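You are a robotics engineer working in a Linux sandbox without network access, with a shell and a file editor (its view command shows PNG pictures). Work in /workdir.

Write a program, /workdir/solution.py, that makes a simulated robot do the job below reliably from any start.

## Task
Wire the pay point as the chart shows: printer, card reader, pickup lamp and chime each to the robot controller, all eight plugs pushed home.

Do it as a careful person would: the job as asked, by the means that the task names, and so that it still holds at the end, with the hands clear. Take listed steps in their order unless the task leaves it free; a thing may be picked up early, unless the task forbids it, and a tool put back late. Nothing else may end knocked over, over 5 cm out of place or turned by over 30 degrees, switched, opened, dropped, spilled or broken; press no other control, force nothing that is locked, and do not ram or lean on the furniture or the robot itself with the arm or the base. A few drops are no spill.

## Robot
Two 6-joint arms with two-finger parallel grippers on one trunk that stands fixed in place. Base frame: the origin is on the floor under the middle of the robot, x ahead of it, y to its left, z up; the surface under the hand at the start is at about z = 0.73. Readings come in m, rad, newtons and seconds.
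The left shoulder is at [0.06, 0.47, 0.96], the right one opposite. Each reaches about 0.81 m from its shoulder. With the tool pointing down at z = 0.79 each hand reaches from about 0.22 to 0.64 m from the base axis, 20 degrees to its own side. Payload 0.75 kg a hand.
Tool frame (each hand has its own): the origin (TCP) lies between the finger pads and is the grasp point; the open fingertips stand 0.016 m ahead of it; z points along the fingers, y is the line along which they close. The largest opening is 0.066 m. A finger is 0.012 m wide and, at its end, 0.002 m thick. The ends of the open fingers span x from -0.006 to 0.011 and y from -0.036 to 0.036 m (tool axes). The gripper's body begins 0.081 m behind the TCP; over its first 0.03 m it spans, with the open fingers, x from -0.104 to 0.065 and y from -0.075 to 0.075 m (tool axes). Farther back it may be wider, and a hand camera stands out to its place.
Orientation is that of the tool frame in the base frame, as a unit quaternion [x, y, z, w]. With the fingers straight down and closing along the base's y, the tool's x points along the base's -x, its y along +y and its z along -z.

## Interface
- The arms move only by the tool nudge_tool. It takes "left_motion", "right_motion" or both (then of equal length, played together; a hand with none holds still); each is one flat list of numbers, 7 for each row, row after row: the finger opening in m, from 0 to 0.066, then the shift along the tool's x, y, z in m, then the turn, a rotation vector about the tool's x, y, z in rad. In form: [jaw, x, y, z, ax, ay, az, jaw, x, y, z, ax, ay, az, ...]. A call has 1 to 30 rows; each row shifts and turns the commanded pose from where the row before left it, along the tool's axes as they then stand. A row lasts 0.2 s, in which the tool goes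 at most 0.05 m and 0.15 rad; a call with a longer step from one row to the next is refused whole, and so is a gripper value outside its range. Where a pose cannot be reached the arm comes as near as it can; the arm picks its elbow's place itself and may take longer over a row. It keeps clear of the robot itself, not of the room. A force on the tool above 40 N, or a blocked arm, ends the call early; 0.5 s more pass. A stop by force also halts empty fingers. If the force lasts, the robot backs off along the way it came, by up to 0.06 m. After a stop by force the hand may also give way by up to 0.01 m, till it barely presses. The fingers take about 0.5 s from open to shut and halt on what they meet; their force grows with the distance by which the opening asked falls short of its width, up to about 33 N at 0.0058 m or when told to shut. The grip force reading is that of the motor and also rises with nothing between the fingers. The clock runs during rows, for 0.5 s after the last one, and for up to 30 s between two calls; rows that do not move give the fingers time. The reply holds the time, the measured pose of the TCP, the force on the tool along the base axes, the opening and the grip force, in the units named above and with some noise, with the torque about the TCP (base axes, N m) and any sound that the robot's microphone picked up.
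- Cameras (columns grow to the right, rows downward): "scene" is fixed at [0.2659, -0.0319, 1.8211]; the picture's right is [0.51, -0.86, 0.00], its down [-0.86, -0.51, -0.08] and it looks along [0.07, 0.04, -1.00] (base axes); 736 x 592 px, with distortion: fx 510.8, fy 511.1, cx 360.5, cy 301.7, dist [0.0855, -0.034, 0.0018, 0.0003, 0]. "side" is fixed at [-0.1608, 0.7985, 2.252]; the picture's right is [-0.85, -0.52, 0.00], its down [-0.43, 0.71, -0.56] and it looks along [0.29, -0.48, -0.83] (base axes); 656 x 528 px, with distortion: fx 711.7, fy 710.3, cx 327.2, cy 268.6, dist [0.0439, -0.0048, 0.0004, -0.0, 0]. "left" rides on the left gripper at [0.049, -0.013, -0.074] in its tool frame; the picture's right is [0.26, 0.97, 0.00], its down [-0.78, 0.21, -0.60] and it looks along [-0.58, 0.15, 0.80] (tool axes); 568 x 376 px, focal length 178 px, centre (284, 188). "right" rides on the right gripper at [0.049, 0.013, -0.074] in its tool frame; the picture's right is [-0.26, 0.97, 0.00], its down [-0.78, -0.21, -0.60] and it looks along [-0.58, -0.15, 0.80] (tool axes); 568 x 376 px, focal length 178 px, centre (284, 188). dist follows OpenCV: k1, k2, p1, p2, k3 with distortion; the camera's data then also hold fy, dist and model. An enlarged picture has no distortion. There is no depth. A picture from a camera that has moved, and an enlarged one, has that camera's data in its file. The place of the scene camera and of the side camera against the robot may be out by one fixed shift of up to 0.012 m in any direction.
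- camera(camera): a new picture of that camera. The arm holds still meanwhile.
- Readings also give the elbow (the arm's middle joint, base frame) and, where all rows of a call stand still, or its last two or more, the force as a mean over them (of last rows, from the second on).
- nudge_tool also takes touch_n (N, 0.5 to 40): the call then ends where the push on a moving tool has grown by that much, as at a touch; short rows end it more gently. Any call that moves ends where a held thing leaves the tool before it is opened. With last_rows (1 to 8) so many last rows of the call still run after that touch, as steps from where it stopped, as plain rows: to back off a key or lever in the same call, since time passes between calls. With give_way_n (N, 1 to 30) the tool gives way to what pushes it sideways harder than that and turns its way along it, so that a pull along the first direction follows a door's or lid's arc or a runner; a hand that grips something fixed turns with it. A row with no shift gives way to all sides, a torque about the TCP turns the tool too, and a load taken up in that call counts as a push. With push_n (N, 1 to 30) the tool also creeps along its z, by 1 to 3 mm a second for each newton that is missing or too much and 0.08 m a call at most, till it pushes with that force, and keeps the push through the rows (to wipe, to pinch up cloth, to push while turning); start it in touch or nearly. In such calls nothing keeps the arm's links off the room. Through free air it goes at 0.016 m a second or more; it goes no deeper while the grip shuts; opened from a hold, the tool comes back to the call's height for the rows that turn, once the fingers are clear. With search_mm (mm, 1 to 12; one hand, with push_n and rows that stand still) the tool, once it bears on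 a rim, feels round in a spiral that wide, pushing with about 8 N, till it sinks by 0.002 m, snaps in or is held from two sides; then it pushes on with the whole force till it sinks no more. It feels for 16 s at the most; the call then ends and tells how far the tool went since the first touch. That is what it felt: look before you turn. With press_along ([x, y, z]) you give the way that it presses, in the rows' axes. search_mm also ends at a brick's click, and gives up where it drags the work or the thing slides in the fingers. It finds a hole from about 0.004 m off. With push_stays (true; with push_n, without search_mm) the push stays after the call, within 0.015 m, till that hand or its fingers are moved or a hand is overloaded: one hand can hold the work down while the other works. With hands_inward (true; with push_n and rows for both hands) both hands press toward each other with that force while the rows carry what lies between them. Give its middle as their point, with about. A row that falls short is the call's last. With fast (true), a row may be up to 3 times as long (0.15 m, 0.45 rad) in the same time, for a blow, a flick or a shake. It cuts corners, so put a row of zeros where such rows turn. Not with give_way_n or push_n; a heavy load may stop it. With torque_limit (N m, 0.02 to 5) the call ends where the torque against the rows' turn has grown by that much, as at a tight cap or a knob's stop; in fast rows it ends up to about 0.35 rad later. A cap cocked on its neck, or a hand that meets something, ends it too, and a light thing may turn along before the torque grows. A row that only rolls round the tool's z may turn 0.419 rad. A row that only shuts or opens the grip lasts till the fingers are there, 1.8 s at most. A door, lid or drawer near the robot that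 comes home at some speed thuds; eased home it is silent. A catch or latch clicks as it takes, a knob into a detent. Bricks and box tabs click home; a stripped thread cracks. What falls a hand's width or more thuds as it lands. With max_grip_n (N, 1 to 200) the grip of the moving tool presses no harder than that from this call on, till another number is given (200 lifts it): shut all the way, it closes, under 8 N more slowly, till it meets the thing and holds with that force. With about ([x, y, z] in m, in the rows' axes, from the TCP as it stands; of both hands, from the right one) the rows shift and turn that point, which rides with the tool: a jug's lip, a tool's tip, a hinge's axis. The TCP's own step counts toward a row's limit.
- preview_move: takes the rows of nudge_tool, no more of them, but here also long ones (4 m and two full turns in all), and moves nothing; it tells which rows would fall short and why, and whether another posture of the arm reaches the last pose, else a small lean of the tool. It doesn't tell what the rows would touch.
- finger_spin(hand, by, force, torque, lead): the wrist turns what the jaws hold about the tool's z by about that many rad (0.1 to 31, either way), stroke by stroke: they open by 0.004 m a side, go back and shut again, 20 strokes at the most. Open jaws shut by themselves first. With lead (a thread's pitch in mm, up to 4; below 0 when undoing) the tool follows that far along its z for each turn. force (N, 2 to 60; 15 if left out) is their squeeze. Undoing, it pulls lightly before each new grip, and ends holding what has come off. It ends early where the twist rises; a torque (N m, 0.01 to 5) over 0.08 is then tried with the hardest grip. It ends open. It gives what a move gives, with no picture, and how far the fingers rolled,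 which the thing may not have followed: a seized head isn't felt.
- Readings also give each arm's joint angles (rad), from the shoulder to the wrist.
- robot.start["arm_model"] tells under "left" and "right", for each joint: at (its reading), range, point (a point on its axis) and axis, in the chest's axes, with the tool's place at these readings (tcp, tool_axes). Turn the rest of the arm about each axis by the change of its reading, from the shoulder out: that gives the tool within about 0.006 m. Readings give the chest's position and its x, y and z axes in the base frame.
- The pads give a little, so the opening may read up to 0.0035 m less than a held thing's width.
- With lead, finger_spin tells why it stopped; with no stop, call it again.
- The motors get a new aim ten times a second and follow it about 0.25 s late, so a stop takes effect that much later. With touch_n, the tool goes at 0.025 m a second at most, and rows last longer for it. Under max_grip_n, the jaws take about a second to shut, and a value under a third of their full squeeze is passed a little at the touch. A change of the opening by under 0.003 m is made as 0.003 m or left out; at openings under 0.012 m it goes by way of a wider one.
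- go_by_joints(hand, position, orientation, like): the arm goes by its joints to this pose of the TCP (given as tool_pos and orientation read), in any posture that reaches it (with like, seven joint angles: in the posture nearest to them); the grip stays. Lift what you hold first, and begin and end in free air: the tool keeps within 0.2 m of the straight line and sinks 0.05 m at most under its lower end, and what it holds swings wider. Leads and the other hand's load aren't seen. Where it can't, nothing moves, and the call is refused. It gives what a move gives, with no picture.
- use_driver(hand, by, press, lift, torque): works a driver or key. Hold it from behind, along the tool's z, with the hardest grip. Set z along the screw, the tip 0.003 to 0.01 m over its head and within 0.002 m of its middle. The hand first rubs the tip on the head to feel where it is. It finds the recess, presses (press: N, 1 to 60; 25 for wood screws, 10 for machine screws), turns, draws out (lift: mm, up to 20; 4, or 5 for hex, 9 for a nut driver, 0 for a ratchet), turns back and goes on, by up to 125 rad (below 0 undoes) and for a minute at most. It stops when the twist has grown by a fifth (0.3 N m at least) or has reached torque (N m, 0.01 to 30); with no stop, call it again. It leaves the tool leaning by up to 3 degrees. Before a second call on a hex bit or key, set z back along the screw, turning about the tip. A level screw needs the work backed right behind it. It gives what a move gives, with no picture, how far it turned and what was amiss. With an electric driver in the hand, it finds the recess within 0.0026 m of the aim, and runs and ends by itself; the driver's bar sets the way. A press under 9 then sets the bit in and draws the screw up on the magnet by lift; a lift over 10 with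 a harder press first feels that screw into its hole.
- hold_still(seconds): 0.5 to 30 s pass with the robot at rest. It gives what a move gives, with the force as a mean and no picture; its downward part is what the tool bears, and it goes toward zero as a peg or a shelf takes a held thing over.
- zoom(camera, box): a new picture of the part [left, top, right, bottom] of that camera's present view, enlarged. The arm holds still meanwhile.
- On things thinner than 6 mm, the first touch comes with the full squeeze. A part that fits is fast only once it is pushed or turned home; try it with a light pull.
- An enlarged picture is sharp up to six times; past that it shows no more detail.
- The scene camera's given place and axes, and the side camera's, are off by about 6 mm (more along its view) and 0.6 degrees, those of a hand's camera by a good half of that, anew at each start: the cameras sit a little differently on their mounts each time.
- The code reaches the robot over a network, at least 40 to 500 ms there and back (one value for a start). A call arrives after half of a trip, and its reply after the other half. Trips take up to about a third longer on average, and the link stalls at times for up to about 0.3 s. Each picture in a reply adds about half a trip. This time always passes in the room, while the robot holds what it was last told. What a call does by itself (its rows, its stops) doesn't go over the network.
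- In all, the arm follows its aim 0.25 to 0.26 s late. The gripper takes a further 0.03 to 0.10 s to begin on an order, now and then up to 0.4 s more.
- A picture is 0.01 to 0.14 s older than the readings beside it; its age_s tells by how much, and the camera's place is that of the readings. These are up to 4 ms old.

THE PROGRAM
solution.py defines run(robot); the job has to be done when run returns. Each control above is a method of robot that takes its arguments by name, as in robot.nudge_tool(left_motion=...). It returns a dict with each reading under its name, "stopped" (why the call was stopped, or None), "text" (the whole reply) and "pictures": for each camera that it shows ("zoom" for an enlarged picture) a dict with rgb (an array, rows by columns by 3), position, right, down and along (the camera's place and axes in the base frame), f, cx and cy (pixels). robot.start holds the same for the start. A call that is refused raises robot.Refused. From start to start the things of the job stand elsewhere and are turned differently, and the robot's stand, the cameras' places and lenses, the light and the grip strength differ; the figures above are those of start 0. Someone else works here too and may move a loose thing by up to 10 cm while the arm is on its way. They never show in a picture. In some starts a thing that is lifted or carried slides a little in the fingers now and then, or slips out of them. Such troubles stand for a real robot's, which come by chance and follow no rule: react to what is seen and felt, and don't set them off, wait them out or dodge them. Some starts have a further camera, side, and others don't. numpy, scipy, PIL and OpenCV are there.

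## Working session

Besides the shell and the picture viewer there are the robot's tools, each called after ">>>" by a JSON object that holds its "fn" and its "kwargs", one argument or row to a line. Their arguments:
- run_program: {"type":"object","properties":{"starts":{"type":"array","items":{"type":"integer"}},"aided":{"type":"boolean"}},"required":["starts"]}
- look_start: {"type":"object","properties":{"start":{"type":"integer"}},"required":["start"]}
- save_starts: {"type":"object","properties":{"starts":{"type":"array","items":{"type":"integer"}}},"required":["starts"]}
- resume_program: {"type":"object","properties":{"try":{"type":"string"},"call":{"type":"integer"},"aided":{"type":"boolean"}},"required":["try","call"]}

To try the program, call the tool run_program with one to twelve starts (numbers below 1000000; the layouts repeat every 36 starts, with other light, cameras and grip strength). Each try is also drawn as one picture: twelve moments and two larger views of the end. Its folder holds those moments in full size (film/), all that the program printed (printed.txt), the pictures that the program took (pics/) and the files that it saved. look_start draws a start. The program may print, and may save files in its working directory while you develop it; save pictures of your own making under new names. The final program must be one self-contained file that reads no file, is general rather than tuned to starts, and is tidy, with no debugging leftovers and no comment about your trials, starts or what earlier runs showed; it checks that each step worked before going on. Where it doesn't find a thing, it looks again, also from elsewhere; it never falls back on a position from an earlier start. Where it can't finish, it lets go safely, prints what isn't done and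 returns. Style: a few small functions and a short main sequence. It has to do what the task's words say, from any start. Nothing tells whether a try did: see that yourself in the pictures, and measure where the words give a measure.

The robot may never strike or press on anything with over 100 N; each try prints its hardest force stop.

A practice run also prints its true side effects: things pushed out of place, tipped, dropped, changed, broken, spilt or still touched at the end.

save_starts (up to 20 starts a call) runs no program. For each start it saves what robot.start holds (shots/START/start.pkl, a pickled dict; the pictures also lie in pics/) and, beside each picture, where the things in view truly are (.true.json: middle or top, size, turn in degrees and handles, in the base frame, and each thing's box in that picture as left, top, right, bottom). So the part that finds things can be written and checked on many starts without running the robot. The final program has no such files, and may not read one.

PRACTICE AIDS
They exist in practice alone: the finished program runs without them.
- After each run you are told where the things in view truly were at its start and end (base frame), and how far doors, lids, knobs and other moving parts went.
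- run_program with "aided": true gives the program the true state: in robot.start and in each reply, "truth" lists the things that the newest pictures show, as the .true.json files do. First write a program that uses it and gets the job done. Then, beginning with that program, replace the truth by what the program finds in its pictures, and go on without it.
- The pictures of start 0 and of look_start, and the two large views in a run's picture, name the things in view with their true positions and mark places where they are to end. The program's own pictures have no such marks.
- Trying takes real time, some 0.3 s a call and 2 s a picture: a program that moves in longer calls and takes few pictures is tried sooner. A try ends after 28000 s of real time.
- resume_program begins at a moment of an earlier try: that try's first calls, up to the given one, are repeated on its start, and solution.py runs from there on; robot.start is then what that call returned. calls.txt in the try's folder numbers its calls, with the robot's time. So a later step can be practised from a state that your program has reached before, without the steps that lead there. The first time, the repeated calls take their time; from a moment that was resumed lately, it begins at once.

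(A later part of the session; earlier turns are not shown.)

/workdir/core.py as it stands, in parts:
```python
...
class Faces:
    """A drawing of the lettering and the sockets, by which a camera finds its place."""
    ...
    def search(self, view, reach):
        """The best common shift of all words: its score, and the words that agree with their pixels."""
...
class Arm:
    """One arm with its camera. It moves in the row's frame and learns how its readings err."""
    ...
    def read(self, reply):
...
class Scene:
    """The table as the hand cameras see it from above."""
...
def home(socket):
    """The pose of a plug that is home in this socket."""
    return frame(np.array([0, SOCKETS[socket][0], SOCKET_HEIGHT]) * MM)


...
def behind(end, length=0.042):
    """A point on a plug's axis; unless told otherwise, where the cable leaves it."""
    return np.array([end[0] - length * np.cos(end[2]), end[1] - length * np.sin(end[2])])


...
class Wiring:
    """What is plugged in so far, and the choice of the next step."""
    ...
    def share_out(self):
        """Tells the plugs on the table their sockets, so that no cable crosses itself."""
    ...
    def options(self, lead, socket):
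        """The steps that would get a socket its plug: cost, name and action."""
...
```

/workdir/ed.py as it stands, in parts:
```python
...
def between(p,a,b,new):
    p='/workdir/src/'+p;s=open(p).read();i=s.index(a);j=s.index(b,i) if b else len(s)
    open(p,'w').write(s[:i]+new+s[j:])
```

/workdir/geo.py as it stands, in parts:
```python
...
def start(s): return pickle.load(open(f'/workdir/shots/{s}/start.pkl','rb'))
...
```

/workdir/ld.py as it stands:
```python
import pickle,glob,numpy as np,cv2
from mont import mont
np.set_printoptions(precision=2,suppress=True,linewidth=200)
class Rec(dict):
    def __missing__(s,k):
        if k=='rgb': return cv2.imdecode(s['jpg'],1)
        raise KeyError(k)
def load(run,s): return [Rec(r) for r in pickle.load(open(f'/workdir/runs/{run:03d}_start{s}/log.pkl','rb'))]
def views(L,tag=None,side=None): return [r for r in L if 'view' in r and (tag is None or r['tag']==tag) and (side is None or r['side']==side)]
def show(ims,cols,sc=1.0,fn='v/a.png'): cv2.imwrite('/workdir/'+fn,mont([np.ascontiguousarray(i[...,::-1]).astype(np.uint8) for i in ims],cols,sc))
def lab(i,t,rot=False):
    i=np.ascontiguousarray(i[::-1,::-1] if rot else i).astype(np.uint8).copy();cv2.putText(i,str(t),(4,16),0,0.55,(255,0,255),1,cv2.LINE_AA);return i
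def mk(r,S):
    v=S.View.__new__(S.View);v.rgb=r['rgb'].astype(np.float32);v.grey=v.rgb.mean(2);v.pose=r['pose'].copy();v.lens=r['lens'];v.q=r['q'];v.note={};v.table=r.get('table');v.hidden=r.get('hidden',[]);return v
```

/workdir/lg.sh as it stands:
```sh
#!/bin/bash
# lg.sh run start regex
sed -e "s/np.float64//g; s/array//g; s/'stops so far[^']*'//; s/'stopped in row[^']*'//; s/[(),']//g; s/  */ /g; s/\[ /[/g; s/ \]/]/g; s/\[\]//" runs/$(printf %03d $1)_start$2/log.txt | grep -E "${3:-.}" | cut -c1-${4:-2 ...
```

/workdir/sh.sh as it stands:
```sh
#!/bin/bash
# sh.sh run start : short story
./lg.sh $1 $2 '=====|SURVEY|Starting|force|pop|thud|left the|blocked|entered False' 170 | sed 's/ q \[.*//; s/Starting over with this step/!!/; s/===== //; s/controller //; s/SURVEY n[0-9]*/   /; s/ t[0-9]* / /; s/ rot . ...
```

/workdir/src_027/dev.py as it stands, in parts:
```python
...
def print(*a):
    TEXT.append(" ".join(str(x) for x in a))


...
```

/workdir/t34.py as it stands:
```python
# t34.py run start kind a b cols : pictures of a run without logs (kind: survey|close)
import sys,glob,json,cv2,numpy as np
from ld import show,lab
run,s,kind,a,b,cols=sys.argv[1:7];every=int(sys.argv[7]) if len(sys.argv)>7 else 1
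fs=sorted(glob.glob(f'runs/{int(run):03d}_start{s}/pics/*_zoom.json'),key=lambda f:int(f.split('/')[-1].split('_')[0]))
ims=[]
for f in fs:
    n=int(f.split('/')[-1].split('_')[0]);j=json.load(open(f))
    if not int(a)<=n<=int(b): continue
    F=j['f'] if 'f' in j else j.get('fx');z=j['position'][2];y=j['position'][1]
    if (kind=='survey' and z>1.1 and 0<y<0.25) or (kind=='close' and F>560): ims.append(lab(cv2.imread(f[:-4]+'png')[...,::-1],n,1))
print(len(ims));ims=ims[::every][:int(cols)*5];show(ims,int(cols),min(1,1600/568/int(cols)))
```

>>> {"fn": "run_program", "kwargs": {
  "starts": [720,724,725,726,727,728,729,730]
}}

```text
start 720: the program ran to its end; ended at 1300 s after 622 calls; force stops 0; side effects: none; picture: runs/029_start720/film.png
truly, at the start (base frame, m): blue lead middle [0.364, 0.039, 0.733]; blue plug middle [0.494, -0.013, 0.737], turned -76.0 degrees; blue plug middle [0.454, 0.146, 0.737], turned -76.0 degrees; white lead middle [0.367, 0.383, 0.733]; white plug middle [0.406, 0.251, 0.736], turned -127.0 degrees; white plug middle [0.505, 0.381, 0.736], turned -127.0 degrees; red lead middle [0.303, -0.393, 0.733]; red plug middle [0.378, -0.276, 0.736], turned -69.0 degrees; red plug middle [0.437, -0.428, 0.736], turned -69.0 degrees; green lead middle [0.384, -0.224, 0.733]; green plug middle [0.485, -0.126, 0.736], turned -82.0 degrees; green plug middle [0.509, -0.288, 0.736], turned -82.0 degrees
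truly, at the end (base frame, m): blue lead middle [0.425, 0.149, 0.748]; blue plug middle [0.526, 0.028, 0.772], turned -90.0 degrees; blue plug middle [0.527, 0.272, 0.772], turned -90.0 degrees; white lead middle [0.415, 0.059, 0.749]; white plug middle [0.524, -0.024, 0.772], turned -90.0 degrees; white plug middle [0.524, 0.14, 0.772], turned -90.0 degrees; red lead middle [0.416, -0.16, 0.749]; red plug middle [0.525, -0.076, 0.772], turned -90.0 degrees; red plug middle [0.525, -0.24, 0.772], turned -90.0 degrees; green lead middle [0.424, -0.246, 0.749]; green plug middle [0.527, -0.128, 0.772], turned -90.0 degrees; green plug middle [0.527, -0.365, 0.772], turned -90.0 degrees
All eight plugs are home.

start 724: the program ran to its end; ended at 1181 s after 581 calls; force stops 0; side effects: none; picture: runs/029_start724/film.png
truly, at the start (base frame, m): blue lead middle [0.37, 0.053, 0.733]; blue plug middle [0.489, -0.02, 0.737], turned -85.0 degrees; blue plug middle [0.477, 0.143, 0.737], turned -86.0 degrees; white lead middle [0.31, 0.285, 0.733]; white plug middle [0.408, 0.187, 0.736], turned -99.0 degrees; white plug middle [0.433, 0.349, 0.736], turned -99.0 degrees; red lead middle [0.344, -0.331, 0.733]; red plug middle [0.479, -0.301, 0.736], turned -114.0 degrees; red plug middle [0.413, -0.451, 0.736], turned -114.0 degrees; green lead middle [0.371, -0.157, 0.733]; green plug middle [0.472, -0.059, 0.736], turned -82.0 degrees; green plug middle [0.496, -0.222, 0.736], turned -82.0 degrees
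truly, at the end (base frame, m): blue lead middle [0.425, 0.15, 0.748]; blue plug middle [0.527, 0.028, 0.772], turned -90.0 degrees; blue plug middle [0.526, 0.272, 0.772], turned -90.0 degrees; white lead middle [0.416, 0.059, 0.75]; white plug middle [0.525, -0.024, 0.772], turned -90.0 degrees; white plug middle [0.524, 0.14, 0.772], turned -90.0 degrees; red lead middle [0.416, -0.157, 0.748]; red plug middle [0.525, -0.076, 0.772], turned -90.0 degrees; red plug middle [0.525, -0.24, 0.772], turned -90.0 degrees; green lead middle [0.422, -0.244, 0.749]; green plug middle [0.527, -0.128, 0.772], turned -89.0 degrees; green plug middle [0.527, -0.365, 0.772], turned -91.0 degrees
All eight plugs are home.

start 725: the program ran to its end; ended at 1149 s after 530 calls; force stops 0; side effects: none; picture: runs/029_start725/film.png
truly, at the start (base frame, m): blue lead middle [0.314, 0.046, 0.733]; blue plug middle [0.423, -0.042, 0.737], turned -93.0 degrees; blue plug middle [0.432, 0.122, 0.737], turned -93.0 degrees; white lead middle [0.277, 0.172, 0.734]; white plug middle [0.379, 0.079, 0.736], turned -96.0 degrees; white plug middle [0.396, 0.242, 0.736], turned -96.0 degrees; red lead middle [0.263, -0.196, 0.734]; red plug middle [0.402, -0.186, 0.736], turned -122.0 degrees; red plug middle [0.315, -0.324, 0.736], turned -122.0 degrees; green lead middle [0.374, -0.188, 0.733]; green plug middle [0.487, -0.105, 0.736], turned -89.0 degrees; green plug middle [0.49, -0.269, 0.736], turned -89.0 degrees; wiring chart middle [0.754, -0.123, 0.863], turned -86.0 degrees
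truly, at the end (base frame, m): blue lead middle [0.425, 0.15, 0.748]; blue plug middle [0.526, 0.028, 0.772], turned -90.0 degrees; blue plug middle [0.526, 0.272, 0.772], turned -90.0 degrees; white lead middle [0.416, 0.057, 0.75]; white plug middle [0.525, -0.024, 0.772], turned -90.0 degrees; white plug middle [0.525, 0.14, 0.772], turned -90.0 degrees; red lead middle [0.416, -0.156, 0.749]; red plug middle [0.525, -0.076, 0.772], turned -90.0 degrees; red plug middle [0.525, -0.24, 0.772], turned -90.0 degrees; green lead middle [0.424, -0.246, 0.748]; green plug middle [0.527, -0.128, 0.772], turned -90.0 degrees; green plug middle [0.527, -0.365, 0.772], turned -91.0 degrees
All eight plugs are home.

start 726: the program ran to its end; ended at 1500 s after 679 calls; force stops 0; side effects: none; picture: runs/029_start726/film.png
truly, at the start (base frame, m): blue lead middle [0.29, 0.006, 0.733]; blue plug middle [0.381, -0.101, 0.737], turned -102.0 degrees; blue plug middle [0.42, 0.065, 0.737], turned -101.0 degrees; white lead middle [0.391, 0.167, 0.733]; white plug middle [0.501, 0.074, 0.736], turned -92.0 degrees; white plug middle [0.506, 0.237, 0.736], turned -92.0 degrees; red lead middle [0.309, -0.38, 0.733]; red plug middle [0.421, -0.299, 0.736], turned -90.0 degrees; red plug middle [0.421, -0.462, 0.736], turned -90.0 degrees; green lead middle [0.365, -0.101, 0.733]; green plug middle [0.505, -0.084, 0.736], turned -119.0 degrees; green plug middle [0.426, -0.228, 0.736], turned -119.0 degrees
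truly, at the end (base frame, m): blue lead middle [0.424, 0.149, 0.751]; blue plug middle [0.526, 0.028, 0.772], turned -90.0 degrees; blue plug middle [0.526, 0.272, 0.772], turned -90.0 degrees; white lead middle [0.416, 0.067, 0.749]; white plug middle [0.525, -0.024, 0.772], turned -90.0 degrees; white plug middle [0.524, 0.14, 0.772], turned -90.0 degrees; red lead middle [0.422, -0.175, 0.752]; red plug middle [0.525, -0.076, 0.772], turned -90.0 degrees; red plug middle [0.525, -0.24, 0.772], turned -90.0 degrees; green lead middle [0.424, -0.236, 0.749]; green plug middle [0.527, -0.128, 0.772], turned -90.0 degrees; green plug middle [0.527, -0.365, 0.772], turned -90.0 degrees
All eight plugs are home.

start 727: the program ran to its end; ended at 1458 s after 720 calls; force stops 0; side effects: none; picture: runs/029_start727/film.png
truly, at the start (base frame, m): blue lead middle [0.372, -0.017, 0.733]; blue plug middle [0.486, -0.098, 0.737], turned -90.0 degrees; blue plug middle [0.485, 0.066, 0.737], turned -87.0 degrees; white lead middle [0.279, 0.321, 0.733]; white plug middle [0.324, 0.19, 0.736], turned -125.0 degrees; white plug middle [0.417, 0.325, 0.736], turned -125.0 degrees; red lead middle [0.434, -0.403, 0.733]; red plug middle [0.509, -0.287, 0.736], turned -69.0 degrees; red plug middle [0.568, -0.44, 0.736], turned -69.0 degrees; green lead middle [0.354, -0.07, 0.733]; green plug middle [0.459, 0.015, 0.736], turned -87.0 degrees; green plug middle [0.478, -0.147, 0.736], turned -89.0 degrees
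truly, at the end (base frame, m): blue lead middle [0.426, 0.147, 0.747]; blue plug middle [0.527, 0.028, 0.772], turned -90.0 degrees; blue plug middle [0.526, 0.272, 0.772], turned -90.0 degrees; white lead middle [0.416, 0.059, 0.749]; white plug middle [0.525, -0.024, 0.772], turned -90.0 degrees; white plug middle [0.524, 0.14, 0.771], turned -90.0 degrees; red lead middle [0.416, -0.159, 0.749]; red plug middle [0.525, -0.076, 0.772], turned -90.0 degrees; red plug middle [0.525, -0.24, 0.772], turned -90.0 degrees; green lead middle [0.424, -0.24, 0.747]; green plug middle [0.527, -0.128, 0.772], turned -90.0 degrees; green plug middle [0.527, -0.365, 0.772], turned -90.0 degrees
All eight plugs are home.

start 728: the program ran to its end; ended at 1160 s after 564 calls; force stops 0; side effects: none; picture: runs/029_start728/film.png
truly, at the start (base frame, m): blue lead middle [0.39, 0.134, 0.733]; blue plug middle [0.485, 0.031, 0.737], turned -101.0 degrees; blue plug middle [0.517, 0.192, 0.737], turned -101.0 degrees; white lead middle [0.248, 0.294, 0.733]; white plug middle [0.289, 0.162, 0.736], turned -126.0 degrees; white plug middle [0.386, 0.294, 0.736], turned -126.0 degrees; red lead middle [0.281, -0.257, 0.733]; red plug middle [0.396, -0.178, 0.737], turned -90.0 degrees; red plug middle [0.39, -0.342, 0.736], turned -92.0 degrees; green lead middle [0.39, -0.185, 0.733]; green plug middle [0.507, -0.107, 0.736], turned -92.0 degrees; green plug middle [0.502, -0.27, 0.736], turned -92.0 degrees
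truly, at the end (base frame, m): blue lead middle [0.425, 0.15, 0.748]; blue plug middle [0.527, 0.028, 0.772], turned -90.0 degrees; blue plug middle [0.527, 0.272, 0.772], turned -90.0 degrees; white lead middle [0.416, 0.059, 0.75]; white plug middle [0.524, -0.024, 0.772], turned -90.0 degrees; white plug middle [0.524, 0.14, 0.772], turned -90.0 degrees; red lead middle [0.415, -0.16, 0.747]; red plug middle [0.524, -0.076, 0.771], turned -91.0 degrees; red plug middle [0.525, -0.24, 0.771], turned -90.0 degrees; green lead middle [0.424, -0.247, 0.748]; green plug middle [0.527, -0.128, 0.772], turned -90.0 degrees; green plug middle [0.527, -0.365, 0.772], turned -90.0 degrees
All eight plugs are home.

start 729: the program ran to its end; ended at 1523 s after 676 calls; force stops 0; side effects: none; picture: runs/029_start729/film.png
truly, at the start (base frame, m): blue lead middle [0.323, 0.13, 0.733]; blue plug middle [0.446, 0.064, 0.737], turned -83.0 degrees; blue plug middle [0.425, 0.226, 0.737], turned -83.0 degrees; white lead middle [0.371, 0.458, 0.733]; white plug middle [0.448, 0.343, 0.736], turned -110.0 degrees; white plug middle [0.504, 0.497, 0.736], turned -110.0 degrees; red lead middle [0.285, -0.267, 0.733]; red plug middle [0.399, -0.188, 0.736], turned -91.0 degrees; red plug middle [0.395, -0.351, 0.736], turned -91.0 degrees; green lead middle [0.312, 0.019, 0.733]; green plug middle [0.417, 0.112, 0.736], turned -84.0 degrees; green plug middle [0.434, -0.05, 0.736], turned -84.0 degrees
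truly, at the end (base frame, m): blue lead middle [0.425, 0.249, 0.747]; blue plug middle [0.526, 0.128, 0.772], turned -90.0 degrees; blue plug middle [0.526, 0.372, 0.772], turned -90.0 degrees; white lead middle [0.416, 0.159, 0.749]; white plug middle [0.524, 0.076, 0.772], turned -90.0 degrees; white plug middle [0.524, 0.24, 0.772], turned -90.0 degrees; red lead middle [0.416, -0.059, 0.749]; red plug middle [0.524, 0.024, 0.773], turned -89.0 degrees; red plug middle [0.525, -0.14, 0.771], turned -90.0 degrees; green lead middle [0.424, -0.147, 0.748]; green plug middle [0.527, -0.028, 0.772], turned -90.0 degrees; green plug middle [0.527, -0.265, 0.772], turned -90.0 degrees
All eight plugs are home.

start 730: the program ran to its end; ended at 3540 s after 1611 calls; force stops 0; side effects: none; picture: runs/029_start730/film.png
truly, at the start (base frame, m): blue lead middle [0.382, -0.042, 0.733]; blue plug middle [0.503, -0.113, 0.737], turned -84.0 degrees; blue plug middle [0.487, 0.051, 0.737], turned -84.0 degrees; white lead middle [0.37, 0.264, 0.733]; white plug middle [0.497, 0.208, 0.736], turned -77.0 degrees; white plug middle [0.461, 0.368, 0.736], turned -77.0 degrees; red lead middle [0.268, -0.287, 0.734]; red plug middle [0.384, -0.211, 0.737], turned -92.0 degrees; red plug middle [0.376, -0.374, 0.736], turned -93.0 degrees; green lead middle [0.372, -0.233, 0.733]; green plug middle [0.432, -0.105, 0.736], turned -60.0 degrees; green plug middle [0.512, -0.249, 0.736], turned -61.0 degrees
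truly, at the end (base frame, m): blue lead middle [0.466, 0.08, 0.761]; blue plug middle [0.499, -0.124, 0.755], turned -171.0 degrees; blue plug middle [0.526, 0.271, 0.772], turned -87.0 degrees; white lead middle [0.416, 0.061, 0.747]; white plug middle [0.525, -0.024, 0.772], turned -90.0 degrees; white plug middle [0.524, 0.14, 0.771], turned -90.0 degrees; red lead middle [0.416, -0.158, 0.749]; red plug middle [0.525, -0.076, 0.772], turned -90.0 degrees; red plug middle [0.525, -0.24, 0.772], turned -90.0 degrees; green lead middle [0.447, -0.211, 0.759]; green plug middle [0.527, -0.128, 0.772], turned -91.0 degrees; green plug middle [0.527, -0.365, 0.772], turned -90.0 degrees
h this step: the fingers do not hold the cable alone.
Starting over with this step: the fingers do not hold the cable alone.
Starting over with this step: the fingers do not hold the cable alone.
Starting over with this step: the fingers do not hold the cable alone.
Starting over with this step: the fingers do not hold the cable alone.
Starting over with this step: the fingers do not hold the cable alone.
Starting over with this step: the fingers do not hold the cable alone.
Starting over with this step: the fingers do not hold the cable alone.
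Starting over with this step: the fingers do not hold the cable alone.
Starting over with this step: the fingers do not hold the cable alone.
Starting over with this step: the fingers do not hold the cable alone.
Starting over with this step: the fingers do not hold the cable alone.
Starting over with this step: the fingers do not hold the cable alone.
Starting over with this step: the fingers do not hold the cable alone.
Starting over with this step: the fingers do not hold the cable alone.
Starting over with this step: the fingers do not hold the cable alone.
Starting over with this step: the fingers do not hold the cable alone.
Starting over with this step: the fingers do not hold the cable alone.
Starting over with this step: the fingers do not hold the cable alone.
Starting over with this step: the fingers do not hold the cable alone.
Starting over with this step: the fingers do not hold the cable alone.
Starting over with this step: the fingers do not hold the cable alone.
Starting over with this step: the fingers do not hold the cable alone.
Starting over with this step: the fingers do not hold the cable alone.
Starting over with this step: the fingers do not hold the cable alone.
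Starting over with this step: the fingers do not hold the cable alone.
Starting over with this step: the fingers do not hold the cable alone.
Starting over with this step: the fingers do not hold the cable alone.
Starting over with this step: the fingers do not hold the cable alone.
Starting over with this step: the fingers do not hold the cable alone.
Starting over with this step: the fingers do not hold the cable alone.
Starting over with this step: the fingers do not hold the cable alone.
Starting over with this step: the fingers do not hold the cable alone.
Starting over with this step: the fingers do not hold the cable alone.
Starting over with this step: the fingers do not hold the cable alone.
Not plugged in: controller NET.
```

```bash
cd /workdir; cat runs/029_start730/printed.txt | sed 's/Starting over with this step: //' | uniq -c | head -40; python t34.py 29 730 survey 0 800 4 1; ./sh.sh 17 154 110
```

```text
     45 the fingers do not hold the cable alone.
      1 Not plugged in: controller NET.
21
    b:-23 -61 6-39 102 5 g:-97 -49 30C-18 -194 31 w:-62 423 11-27 263 12 r:-149 -325 -2-142 -162 -1
tug n27 R -72 -226 -140 [0. -0.06 0.]
    b:-23 -62 5-40 102 4 g:-97 -48 29C-18 -249 24 w:-63 423 11-27 263 12 r:-149 -326 -2-139 -162 1
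tug n51 R -72 -271 -160 [-0.08 0.06 0.]
    b:-23 -61 5-39 102 5 g:-97 -48 29C-92 -191 29 w:-63 423 11-27 263 13 r:-149 -326 -2-149 -160 -7
relay n75 L white -27 263 13 -200 116 0 tilt 10
    b:-23 -61 6-39 102 4 g:-97 -48 31C-92 -191 29 w:-198 106 -11-119 355 23 r:-148 -160 -6-149 -326 -2
relay n105 R green -92 -191 29 -200 -197 0 tilt 16
    b:-23 -61 4-40 102 5 g:-96 -49 30C-202 -196 22 w:-198 106 -11-119 354 22 r:-160 -158 -13-153 -328 -16
relay n133 R blue -23 -61 4 -130 18 0 tilt 10
    b:-121 24 25-40 102 8 g:-179 -203 13-139 -51 -2 w:-119 354 23-198 105 -11 r:-153 -328 -16-162 -157 -15
plug_in n162 R green -139 -51 -2 SOUND tilt 22
    b:-41 102 12-20 25 39 g:-169 -217 -13 w:-199 105 -11-119 357 23 r:-156 -158 -19-153 -328 -15
plug_in n216 L white -119 357 23 reader DATA tilt 32
    b:-40 102 11-20 25 39 g:-169 -217 -13 w:-194 87 -28 r:-156 -158 -20-153 -328 -16
plug_in n260 L blue -40 102 11 printer NET tilt 22
    b:-35 -61 -42C g:-170 -228 -62 w:-194 83 -34 r:-153 -328 -15-154 -158 -24
relay n313 R red -154 -158 -24 -130 -56 0 tilt 10
    b:-38 -63 -49C g:-171 -227 -66 w:-193 83 -34 r:-132 -52 3-154 -328 -32
plug_in n343 R green -171 -227 -66 chime IN tilt 22
    b:-37 -55 -18C w:-193 82 -34 r:-155 -327 -30-52 -165 -21
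tug n397 R -105 -11 100 [-0.08 0.06 0.]
    b:-150 -35 -78 w:-198 80 -37C r:-154 -328 -30-54 -162 -14
plug_in n424 L blue -150 -35 -78 NET tilt 32
    w:-203 74 -42 r:-154 -328 -30-54 -162 -14
plug_in n480 R red -54 -162 -14 LAMP tilt 22
    w:-204 74 -42 r:-157 -327 -62
plug_in n524 R red -157 -327 -62 lamp POWER tilt 22
    w:-204 74 -42
relay n575 R white -204 74 -42 -130 26 0 tilt 10
    w:-129 21 -16
plug_in n604 R white -129 21 -16 PAY tilt 32
```

View /workdir/v/a.png

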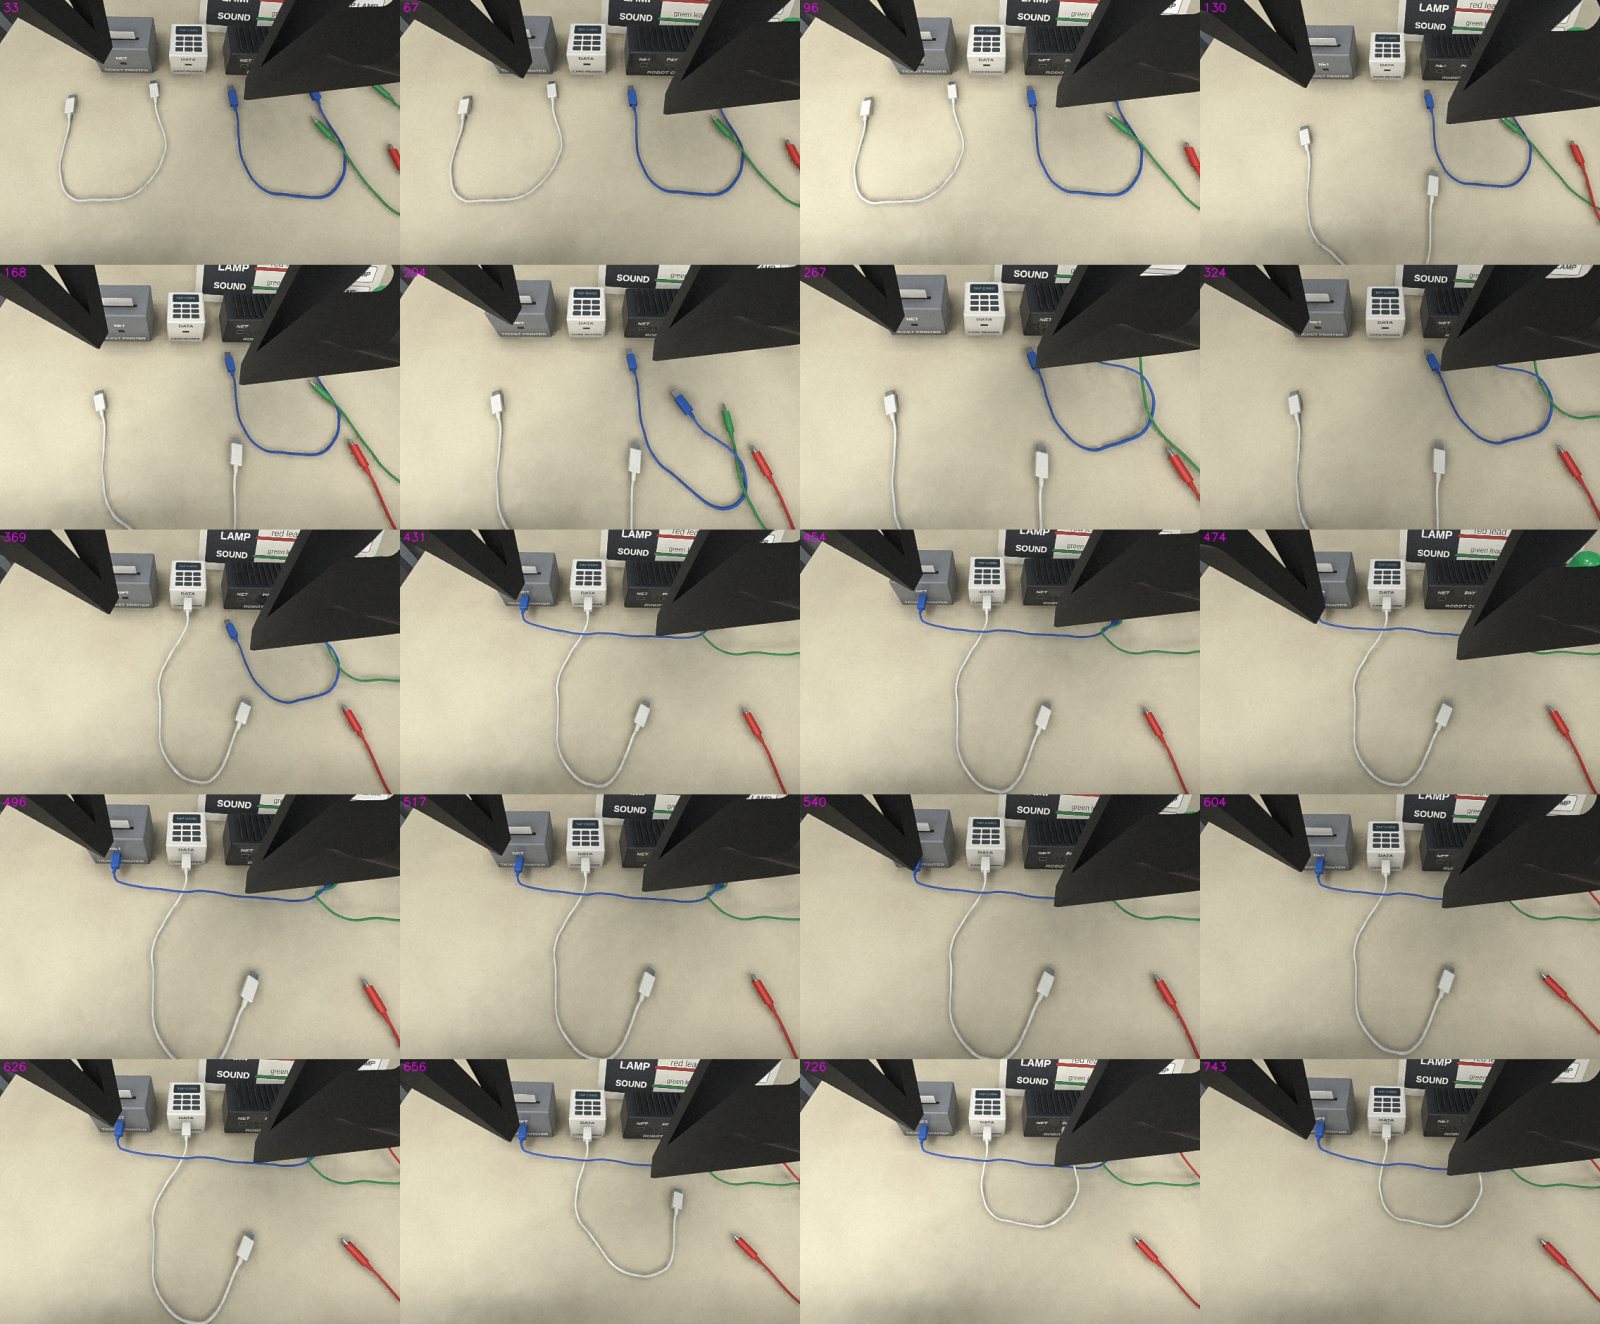

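```bash
cd /workdir && sed -i "s/(kind=='survey' and z>1.1 and 0<y<0.25)/(kind=='survey' and z>1.1 and 0<y<0.25) or (kind=='right' and z>1.1 and -0.25<y<0)/" t34.py && python t34.py 29 730 right 0 480 3 1
```

```text
12
```

View /workdir/v/a.png

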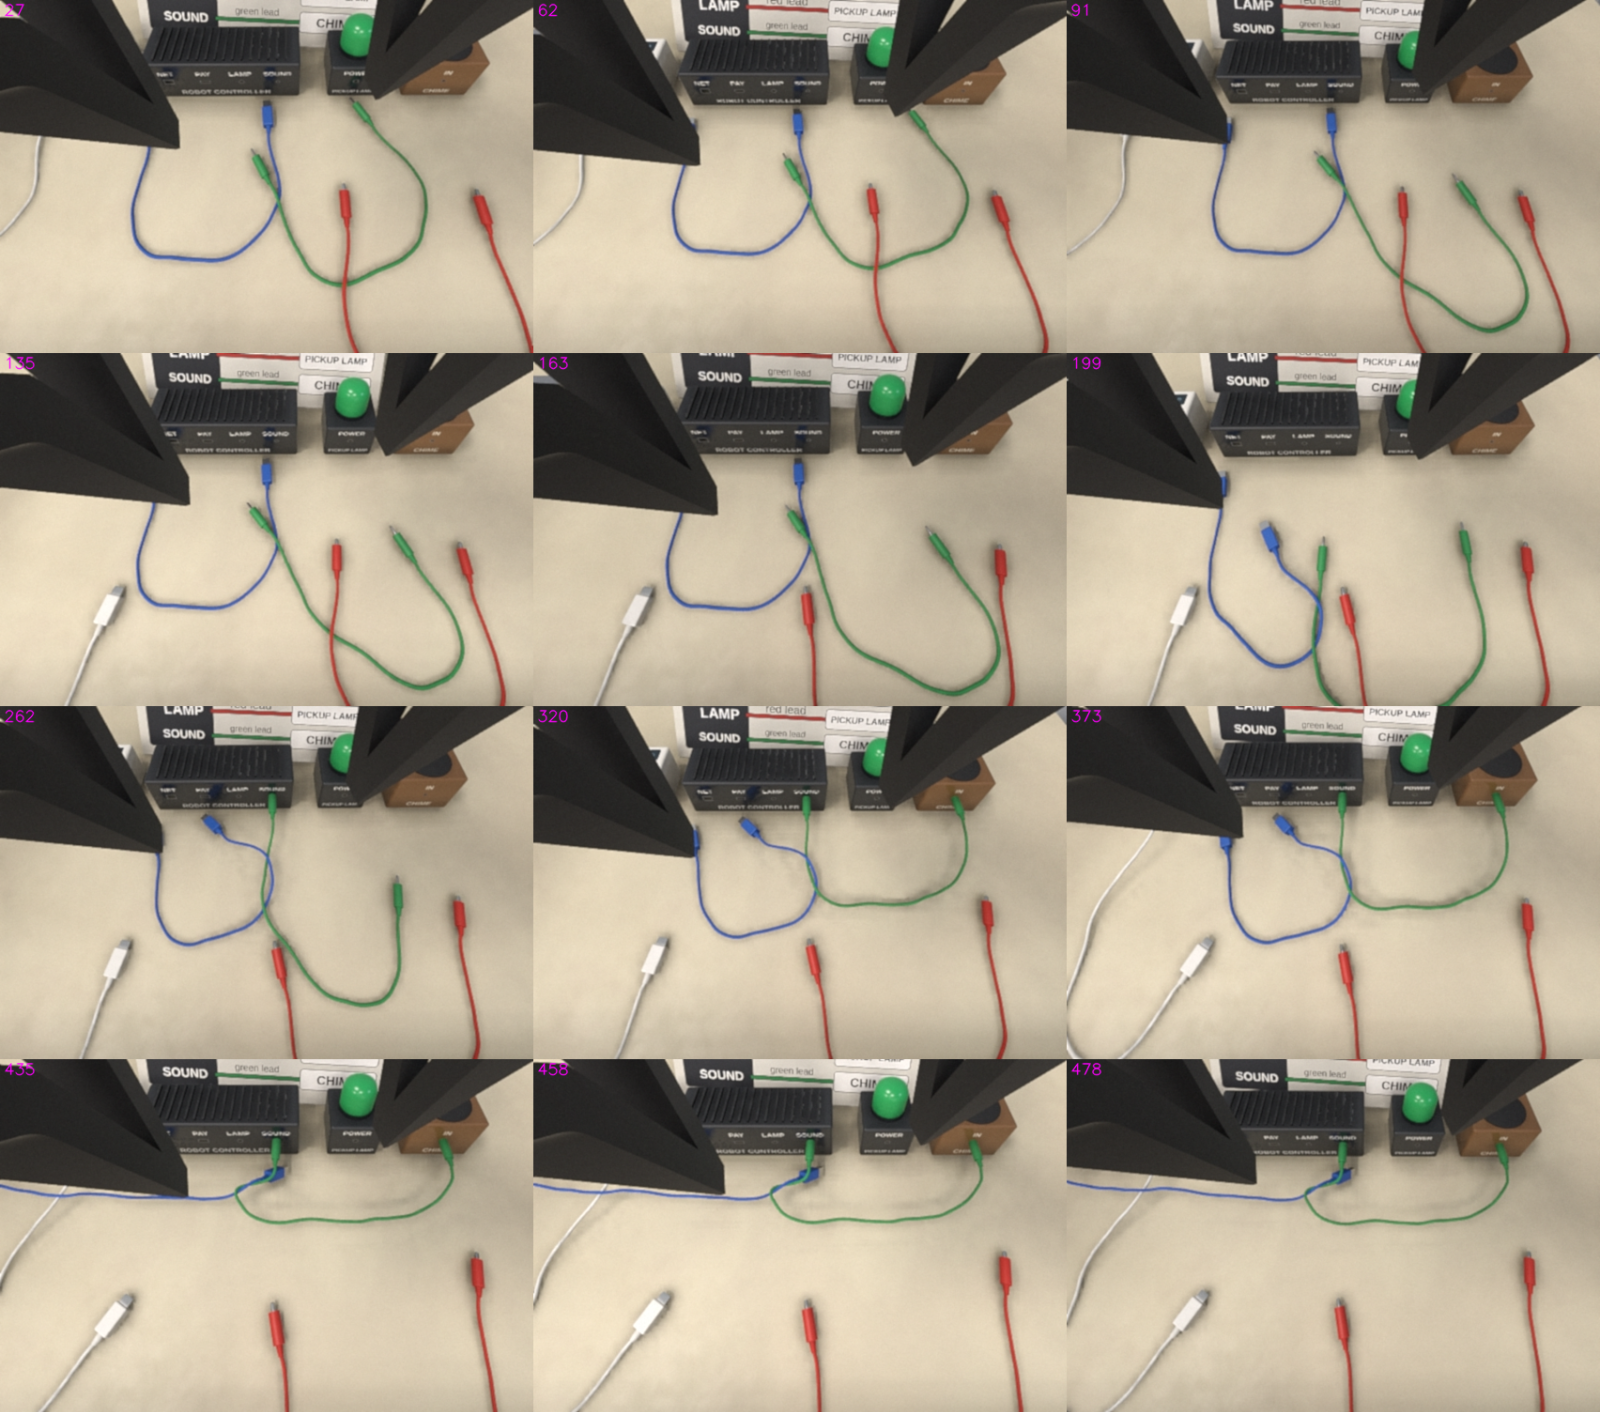

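```bash
cd /workdir && cat > t42.py <<'E'
import glob,re,sys
lo=int(sys.argv[1])
for d in sorted(glob.glob('runs/0[123][0-9]_start*/log.txt'),key=lambda d:(int(re.search(r'start(\d+)',d)[1])%36,d)):
    run,s=map(int,re.search(r'(\d+)_start(\d+)',d).groups())
    if run<lo or run in(23,26,27): continue
    T=open(d).read().split('\n');P=[set(re.findall(r'\w>\w',l)) for l in T if l.startswith('PILE')]
    f=lambda a,b:''.join('X' if {a+'>'+b,b+'>'+a}<=p else a if a+'>'+b in p else b if b+'>'+a in p else '.' for p in P).rstrip('.')
    print('%2d %2d %3d st %2d tr %2d'%(s%36,run,s,sum(l.startswith('=====') for l in T),sum(l.startswith('Starting') for l in T)),*[p+':'+f(*p) for p in('bg','br','wg','wr') if f(*p)])
E
python t42.py 15
```

```text
 0 15  72 st 13 tr  0
 0 19 144 st 12 tr  0
 1 16 109 st 13 tr  0 bg:.g..bbb
 1 20 181 st 15 tr  1 bg:gg..bbbbbb
 2 17 146 st 16 tr  4 wg:...ww wr:...............r
 2 21 182 st 31 tr 11
 2 28 362 st 15 tr  2 wg:...w wr:.............X
 2 28 398 st 13 tr  0
 2 28 434 st 13 tr  1
 2 28 470 st 13 tr  0
 3 16 111 st 11 tr 29
 3 17 147 st 13 tr  0
 3 21 183 st 15 tr  0
 4 17 148 st 12 tr  0
 5 15  77 st 10 tr  0
 6 17 150 st 14 tr  0 bg:bb
 7 15  79 st 19 tr  1 bg:gggggggg wg:....www
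 7 16 115 st 16 tr  0 bg:gggggbggXgggg
 7 20 187 st 16 tr  0 bg:gggggbg
 8 17 152 st 11 tr  0
 9 17 153 st 14 tr  0 bg:ggg
10 17 154 st 16 tr  0 bg:gggggXXXXXX
11 17 155 st 11 tr  0 wg:......g wr:......r
12 18 156 st 20 tr  3
12 20 192 st 14 tr  0
12 28 372 st 12 tr  0
13 18 157 st 12 tr  0 bg:bbb
14 18 158 st 14 tr  0 bg:bbbbb
15 18 159 st 17 tr  2 bg:gggggg wr:................w
15 20 195 st 15 tr  1 bg:gggggg
16 16 124 st 16 tr  1
16 20 196 st 14 tr  0
17 18 161 st  9 tr  0
18 18 162 st 14 tr  1 bg:ggg
19 18 163 st 13 tr  0 bg:bbb.bbbb wg:.......X
20 16 128 st 15 tr  1 bg:ggggg
21 16 129 st 14 tr  0 bg:ggggggg
21 20 201 st 16 tr  0 bg:ggggggg.gg br:..r...b
22 16 130 st 12 tr  0 bg:ggggggg wg:...ww
22 21 202 st 10 tr  0 bg:gggggg wg:..ww
23 15  95 st 15 tr  0 bg:ggggg.ggg
23 20 203 st 14 tr  0 bg:gggggggggg
24 18 168 st 11 tr  0 bg:bb
25 19 169 st 15 tr  2 wg:..ww...w wr:.............ww
25 21 205 st 10 tr  0 wg:..ww
25 28 385 st 12 tr  2 wg:..ww
26 19 170 st 10 tr  0
27 16 135 st  9 tr  0 bg:gggg wg:.w
27 21 207 st 10 tr  0 bg:gggggg br:..rr
28 21 208 st 13 tr  0
29 19 173 st 18 tr  0 bg:bbbbbbbbbbbbb
29 21 209 st 14 tr  0 bg:bbbbbbbbbbb
30 15 102 st 14 tr  1 bg:bbbbbbb
30 21 210 st 17 tr  1 bg:bbbbbbb
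31 19 175 st 11 tr  0
32 15 104 st 16 tr  0 bg:ggggggggggg
33 19 177 st 15 tr  2 bg:ggggg
33 20 213 st 13 tr  1 bg:gggggg
34 19 178 st 13 tr  0 bg:ggggg br:...r
35 19 179 st 12 tr  0 wg:...g..ggg wr:......rrr.w
```

```bash
cd /workdir && cp -r src src_029 && cp solution.py final_029.py && python - <<'E'
from ed import *
between('f_forecast.py','    before, after, theirs = (','class Forecast','''    # A slanting plug may have its nose on one side of another and its tail on the other.
    old, new = (np.array([[behind(end, length)[1] - behind(other, length)[1] for other in theirs for length in (0, 0.042)]
                          for end in pair]) for pair in (ends, after))
    return (old * new < 0).any(1), within.count([True, False]), new.min() > 0 or new.max() < 0


''')
E
./build.sh && cat > t43.py <<'E'
# decisions of two planners on logged surveys: t43.py old.py runs...
from ld import *
import core as S,sys,glob,re,geo,importlib,pickle,os
from multiprocessing import Pool
O=importlib.import_module(sys.argv[1]);cv2.setNumThreads(1)
F=S.Faces()
def P(p): return "(%d %d)" % (p[0, 3] * 1000, p[1, 3] * 1000)
def decide(M,R,plugged,sc=None):
    class R_: start=START
    arms=[]
    for k in (0,2):
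        r=R[k];a=M.Arm(R_,r['side'],F);a.belief,a.cov,a.mount=r['belief'].copy(),r['cov'].copy(),r['mount'];arms.append(a)
    w=M.Wiring(arms)
    if sc is None: w.scene=M.Scene([mk(r,M) for r in R]);pile=w.scene.pile()
    else:
        m=dict(zip(O.LEADS,M.LEADS));w.scene=s=M.Scene.__new__(M.Scene);s.views=[(v,{m[l]:t for l,t in d.items()}) for v,d in sc.views]
        s.bold={m[l]:t for l,t in sc.bold.items()};s.plugs={m[l]:t for l,t in sc.plugs.items()};pile=frozenset((m[a],m[b]) for a,b in sc.pile())
    w.scene.pile=lambda:pile
    w.plugged={s:M.home(s) for s in plugged};w.share_out()
    T=sorted([(c,n,s,a) for l in M.LEADS for s in l.sockets if s not in plugged for c,n,a in w.options(l,s)],key=lambda o:o[0])
    if not T: return w.scene,'-',''
    c,n,s,a=T[0]
    return w.scene,'%s %s%s'%(n,s.replace('controller ','').split()[-1]+'p'*('printer' in s),P(a.args[2]) if n in('move','part') else ''),' '.join(sorted(a.colour[0]+'>'+b.colour[0] for a,b in pile))
START=geo.start(0)
def job(d):
    run,s=map(int,re.search(r'(\d+)_start(\d+)',d).groups());V=views(load(run,s),'survey');out=[]
    I=[(int(m[1]),m[2],m[3]!='None') for m in re.finditer(r'INSPECT n(\d+) (\w+ \w+) (None|\[)',open(d[:-3]+'txt').read())]
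    for k in range(min(len(V)//4,9)):
        R=V[4*k:4*k+4];st={so:ok for n,so,ok in I if n<R[0]['view']};pl=[so for so in st if st[so]]
        if len(pl)>5: break
        sc,a,pile=decide(O,R,pl);b=decide(S,R,pl,sc)[1]
        if a!=b: print('%2d %d %d k%d [%s] %s -> %s'%(s%36,run,s,k,pile,a,b),flush=True)
    return k
D={}
for d in sorted(glob.glob('runs/0[123][0-9]_start*/log.pkl')):
    run,s=map(int,re.search(r'(\d+)_start(\d+)',d).groups())
    if run>=15 and run not in(23,26,27): D[s%36]=d
D=[D[k] for k in sorted(D,key=lambda k:(k!=10,k))]
print(sum(Pool(2).map(job,D,1)),'surveys')
E
OMP_NUM_THREADS=1 OPENBLAS_NUM_THREADS=1 timeout 1500 python t43.py final_029
```

```text
10 17 154 k4 [g>b r>g] move NET(-130 18) -> plug DATA
10 17 154 k8 [b>g b>w g>b r>g] move LAMP(-130 -56) -> move PAY(-165 26)
 1 20 181 k0 [g>b] move LAMP(-200 -26) -> move LAMP(-200 -56)
 1 20 181 k2 [r>g] move NETp(-200 233) -> plug NET
 1 20 181 k6 [b>g r>g] move PAY(-130 56) -> move NETp(-130 233)
Still running in the background as job /tmp/bash_jobs.1000/ba575a7590c2 (pid 31782).
```

```bash
cat /tmp/bash_jobs.1000/ba575a7590c2/stdout
```

```text
10 17 154 k4 [g>b r>g] move NET(-130 18) -> plug DATA
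10 17 154 k8 [b>g b>w g>b r>g] move LAMP(-130 -56) -> move PAY(-165 26)
 1 20 181 k0 [g>b] move LAMP(-200 -26) -> move LAMP(-200 -56)
 1 20 181 k2 [r>g] move NETp(-200 233) -> plug NET
 1 20 181 k6 [b>g r>g] move PAY(-130 56) -> move NETp(-130 233)
 4 17 148 k2 [r>g w>b] plug SOUND -> plug NETp
 3 21 183 k4 [r>g w>b] plug IN -> plug NETp
 3 21 183 k6 [w>b] plug POWER -> plug NETp
 3 21 183 k8 [r>g w>b] move NET(-130 48) -> plug NETp
```

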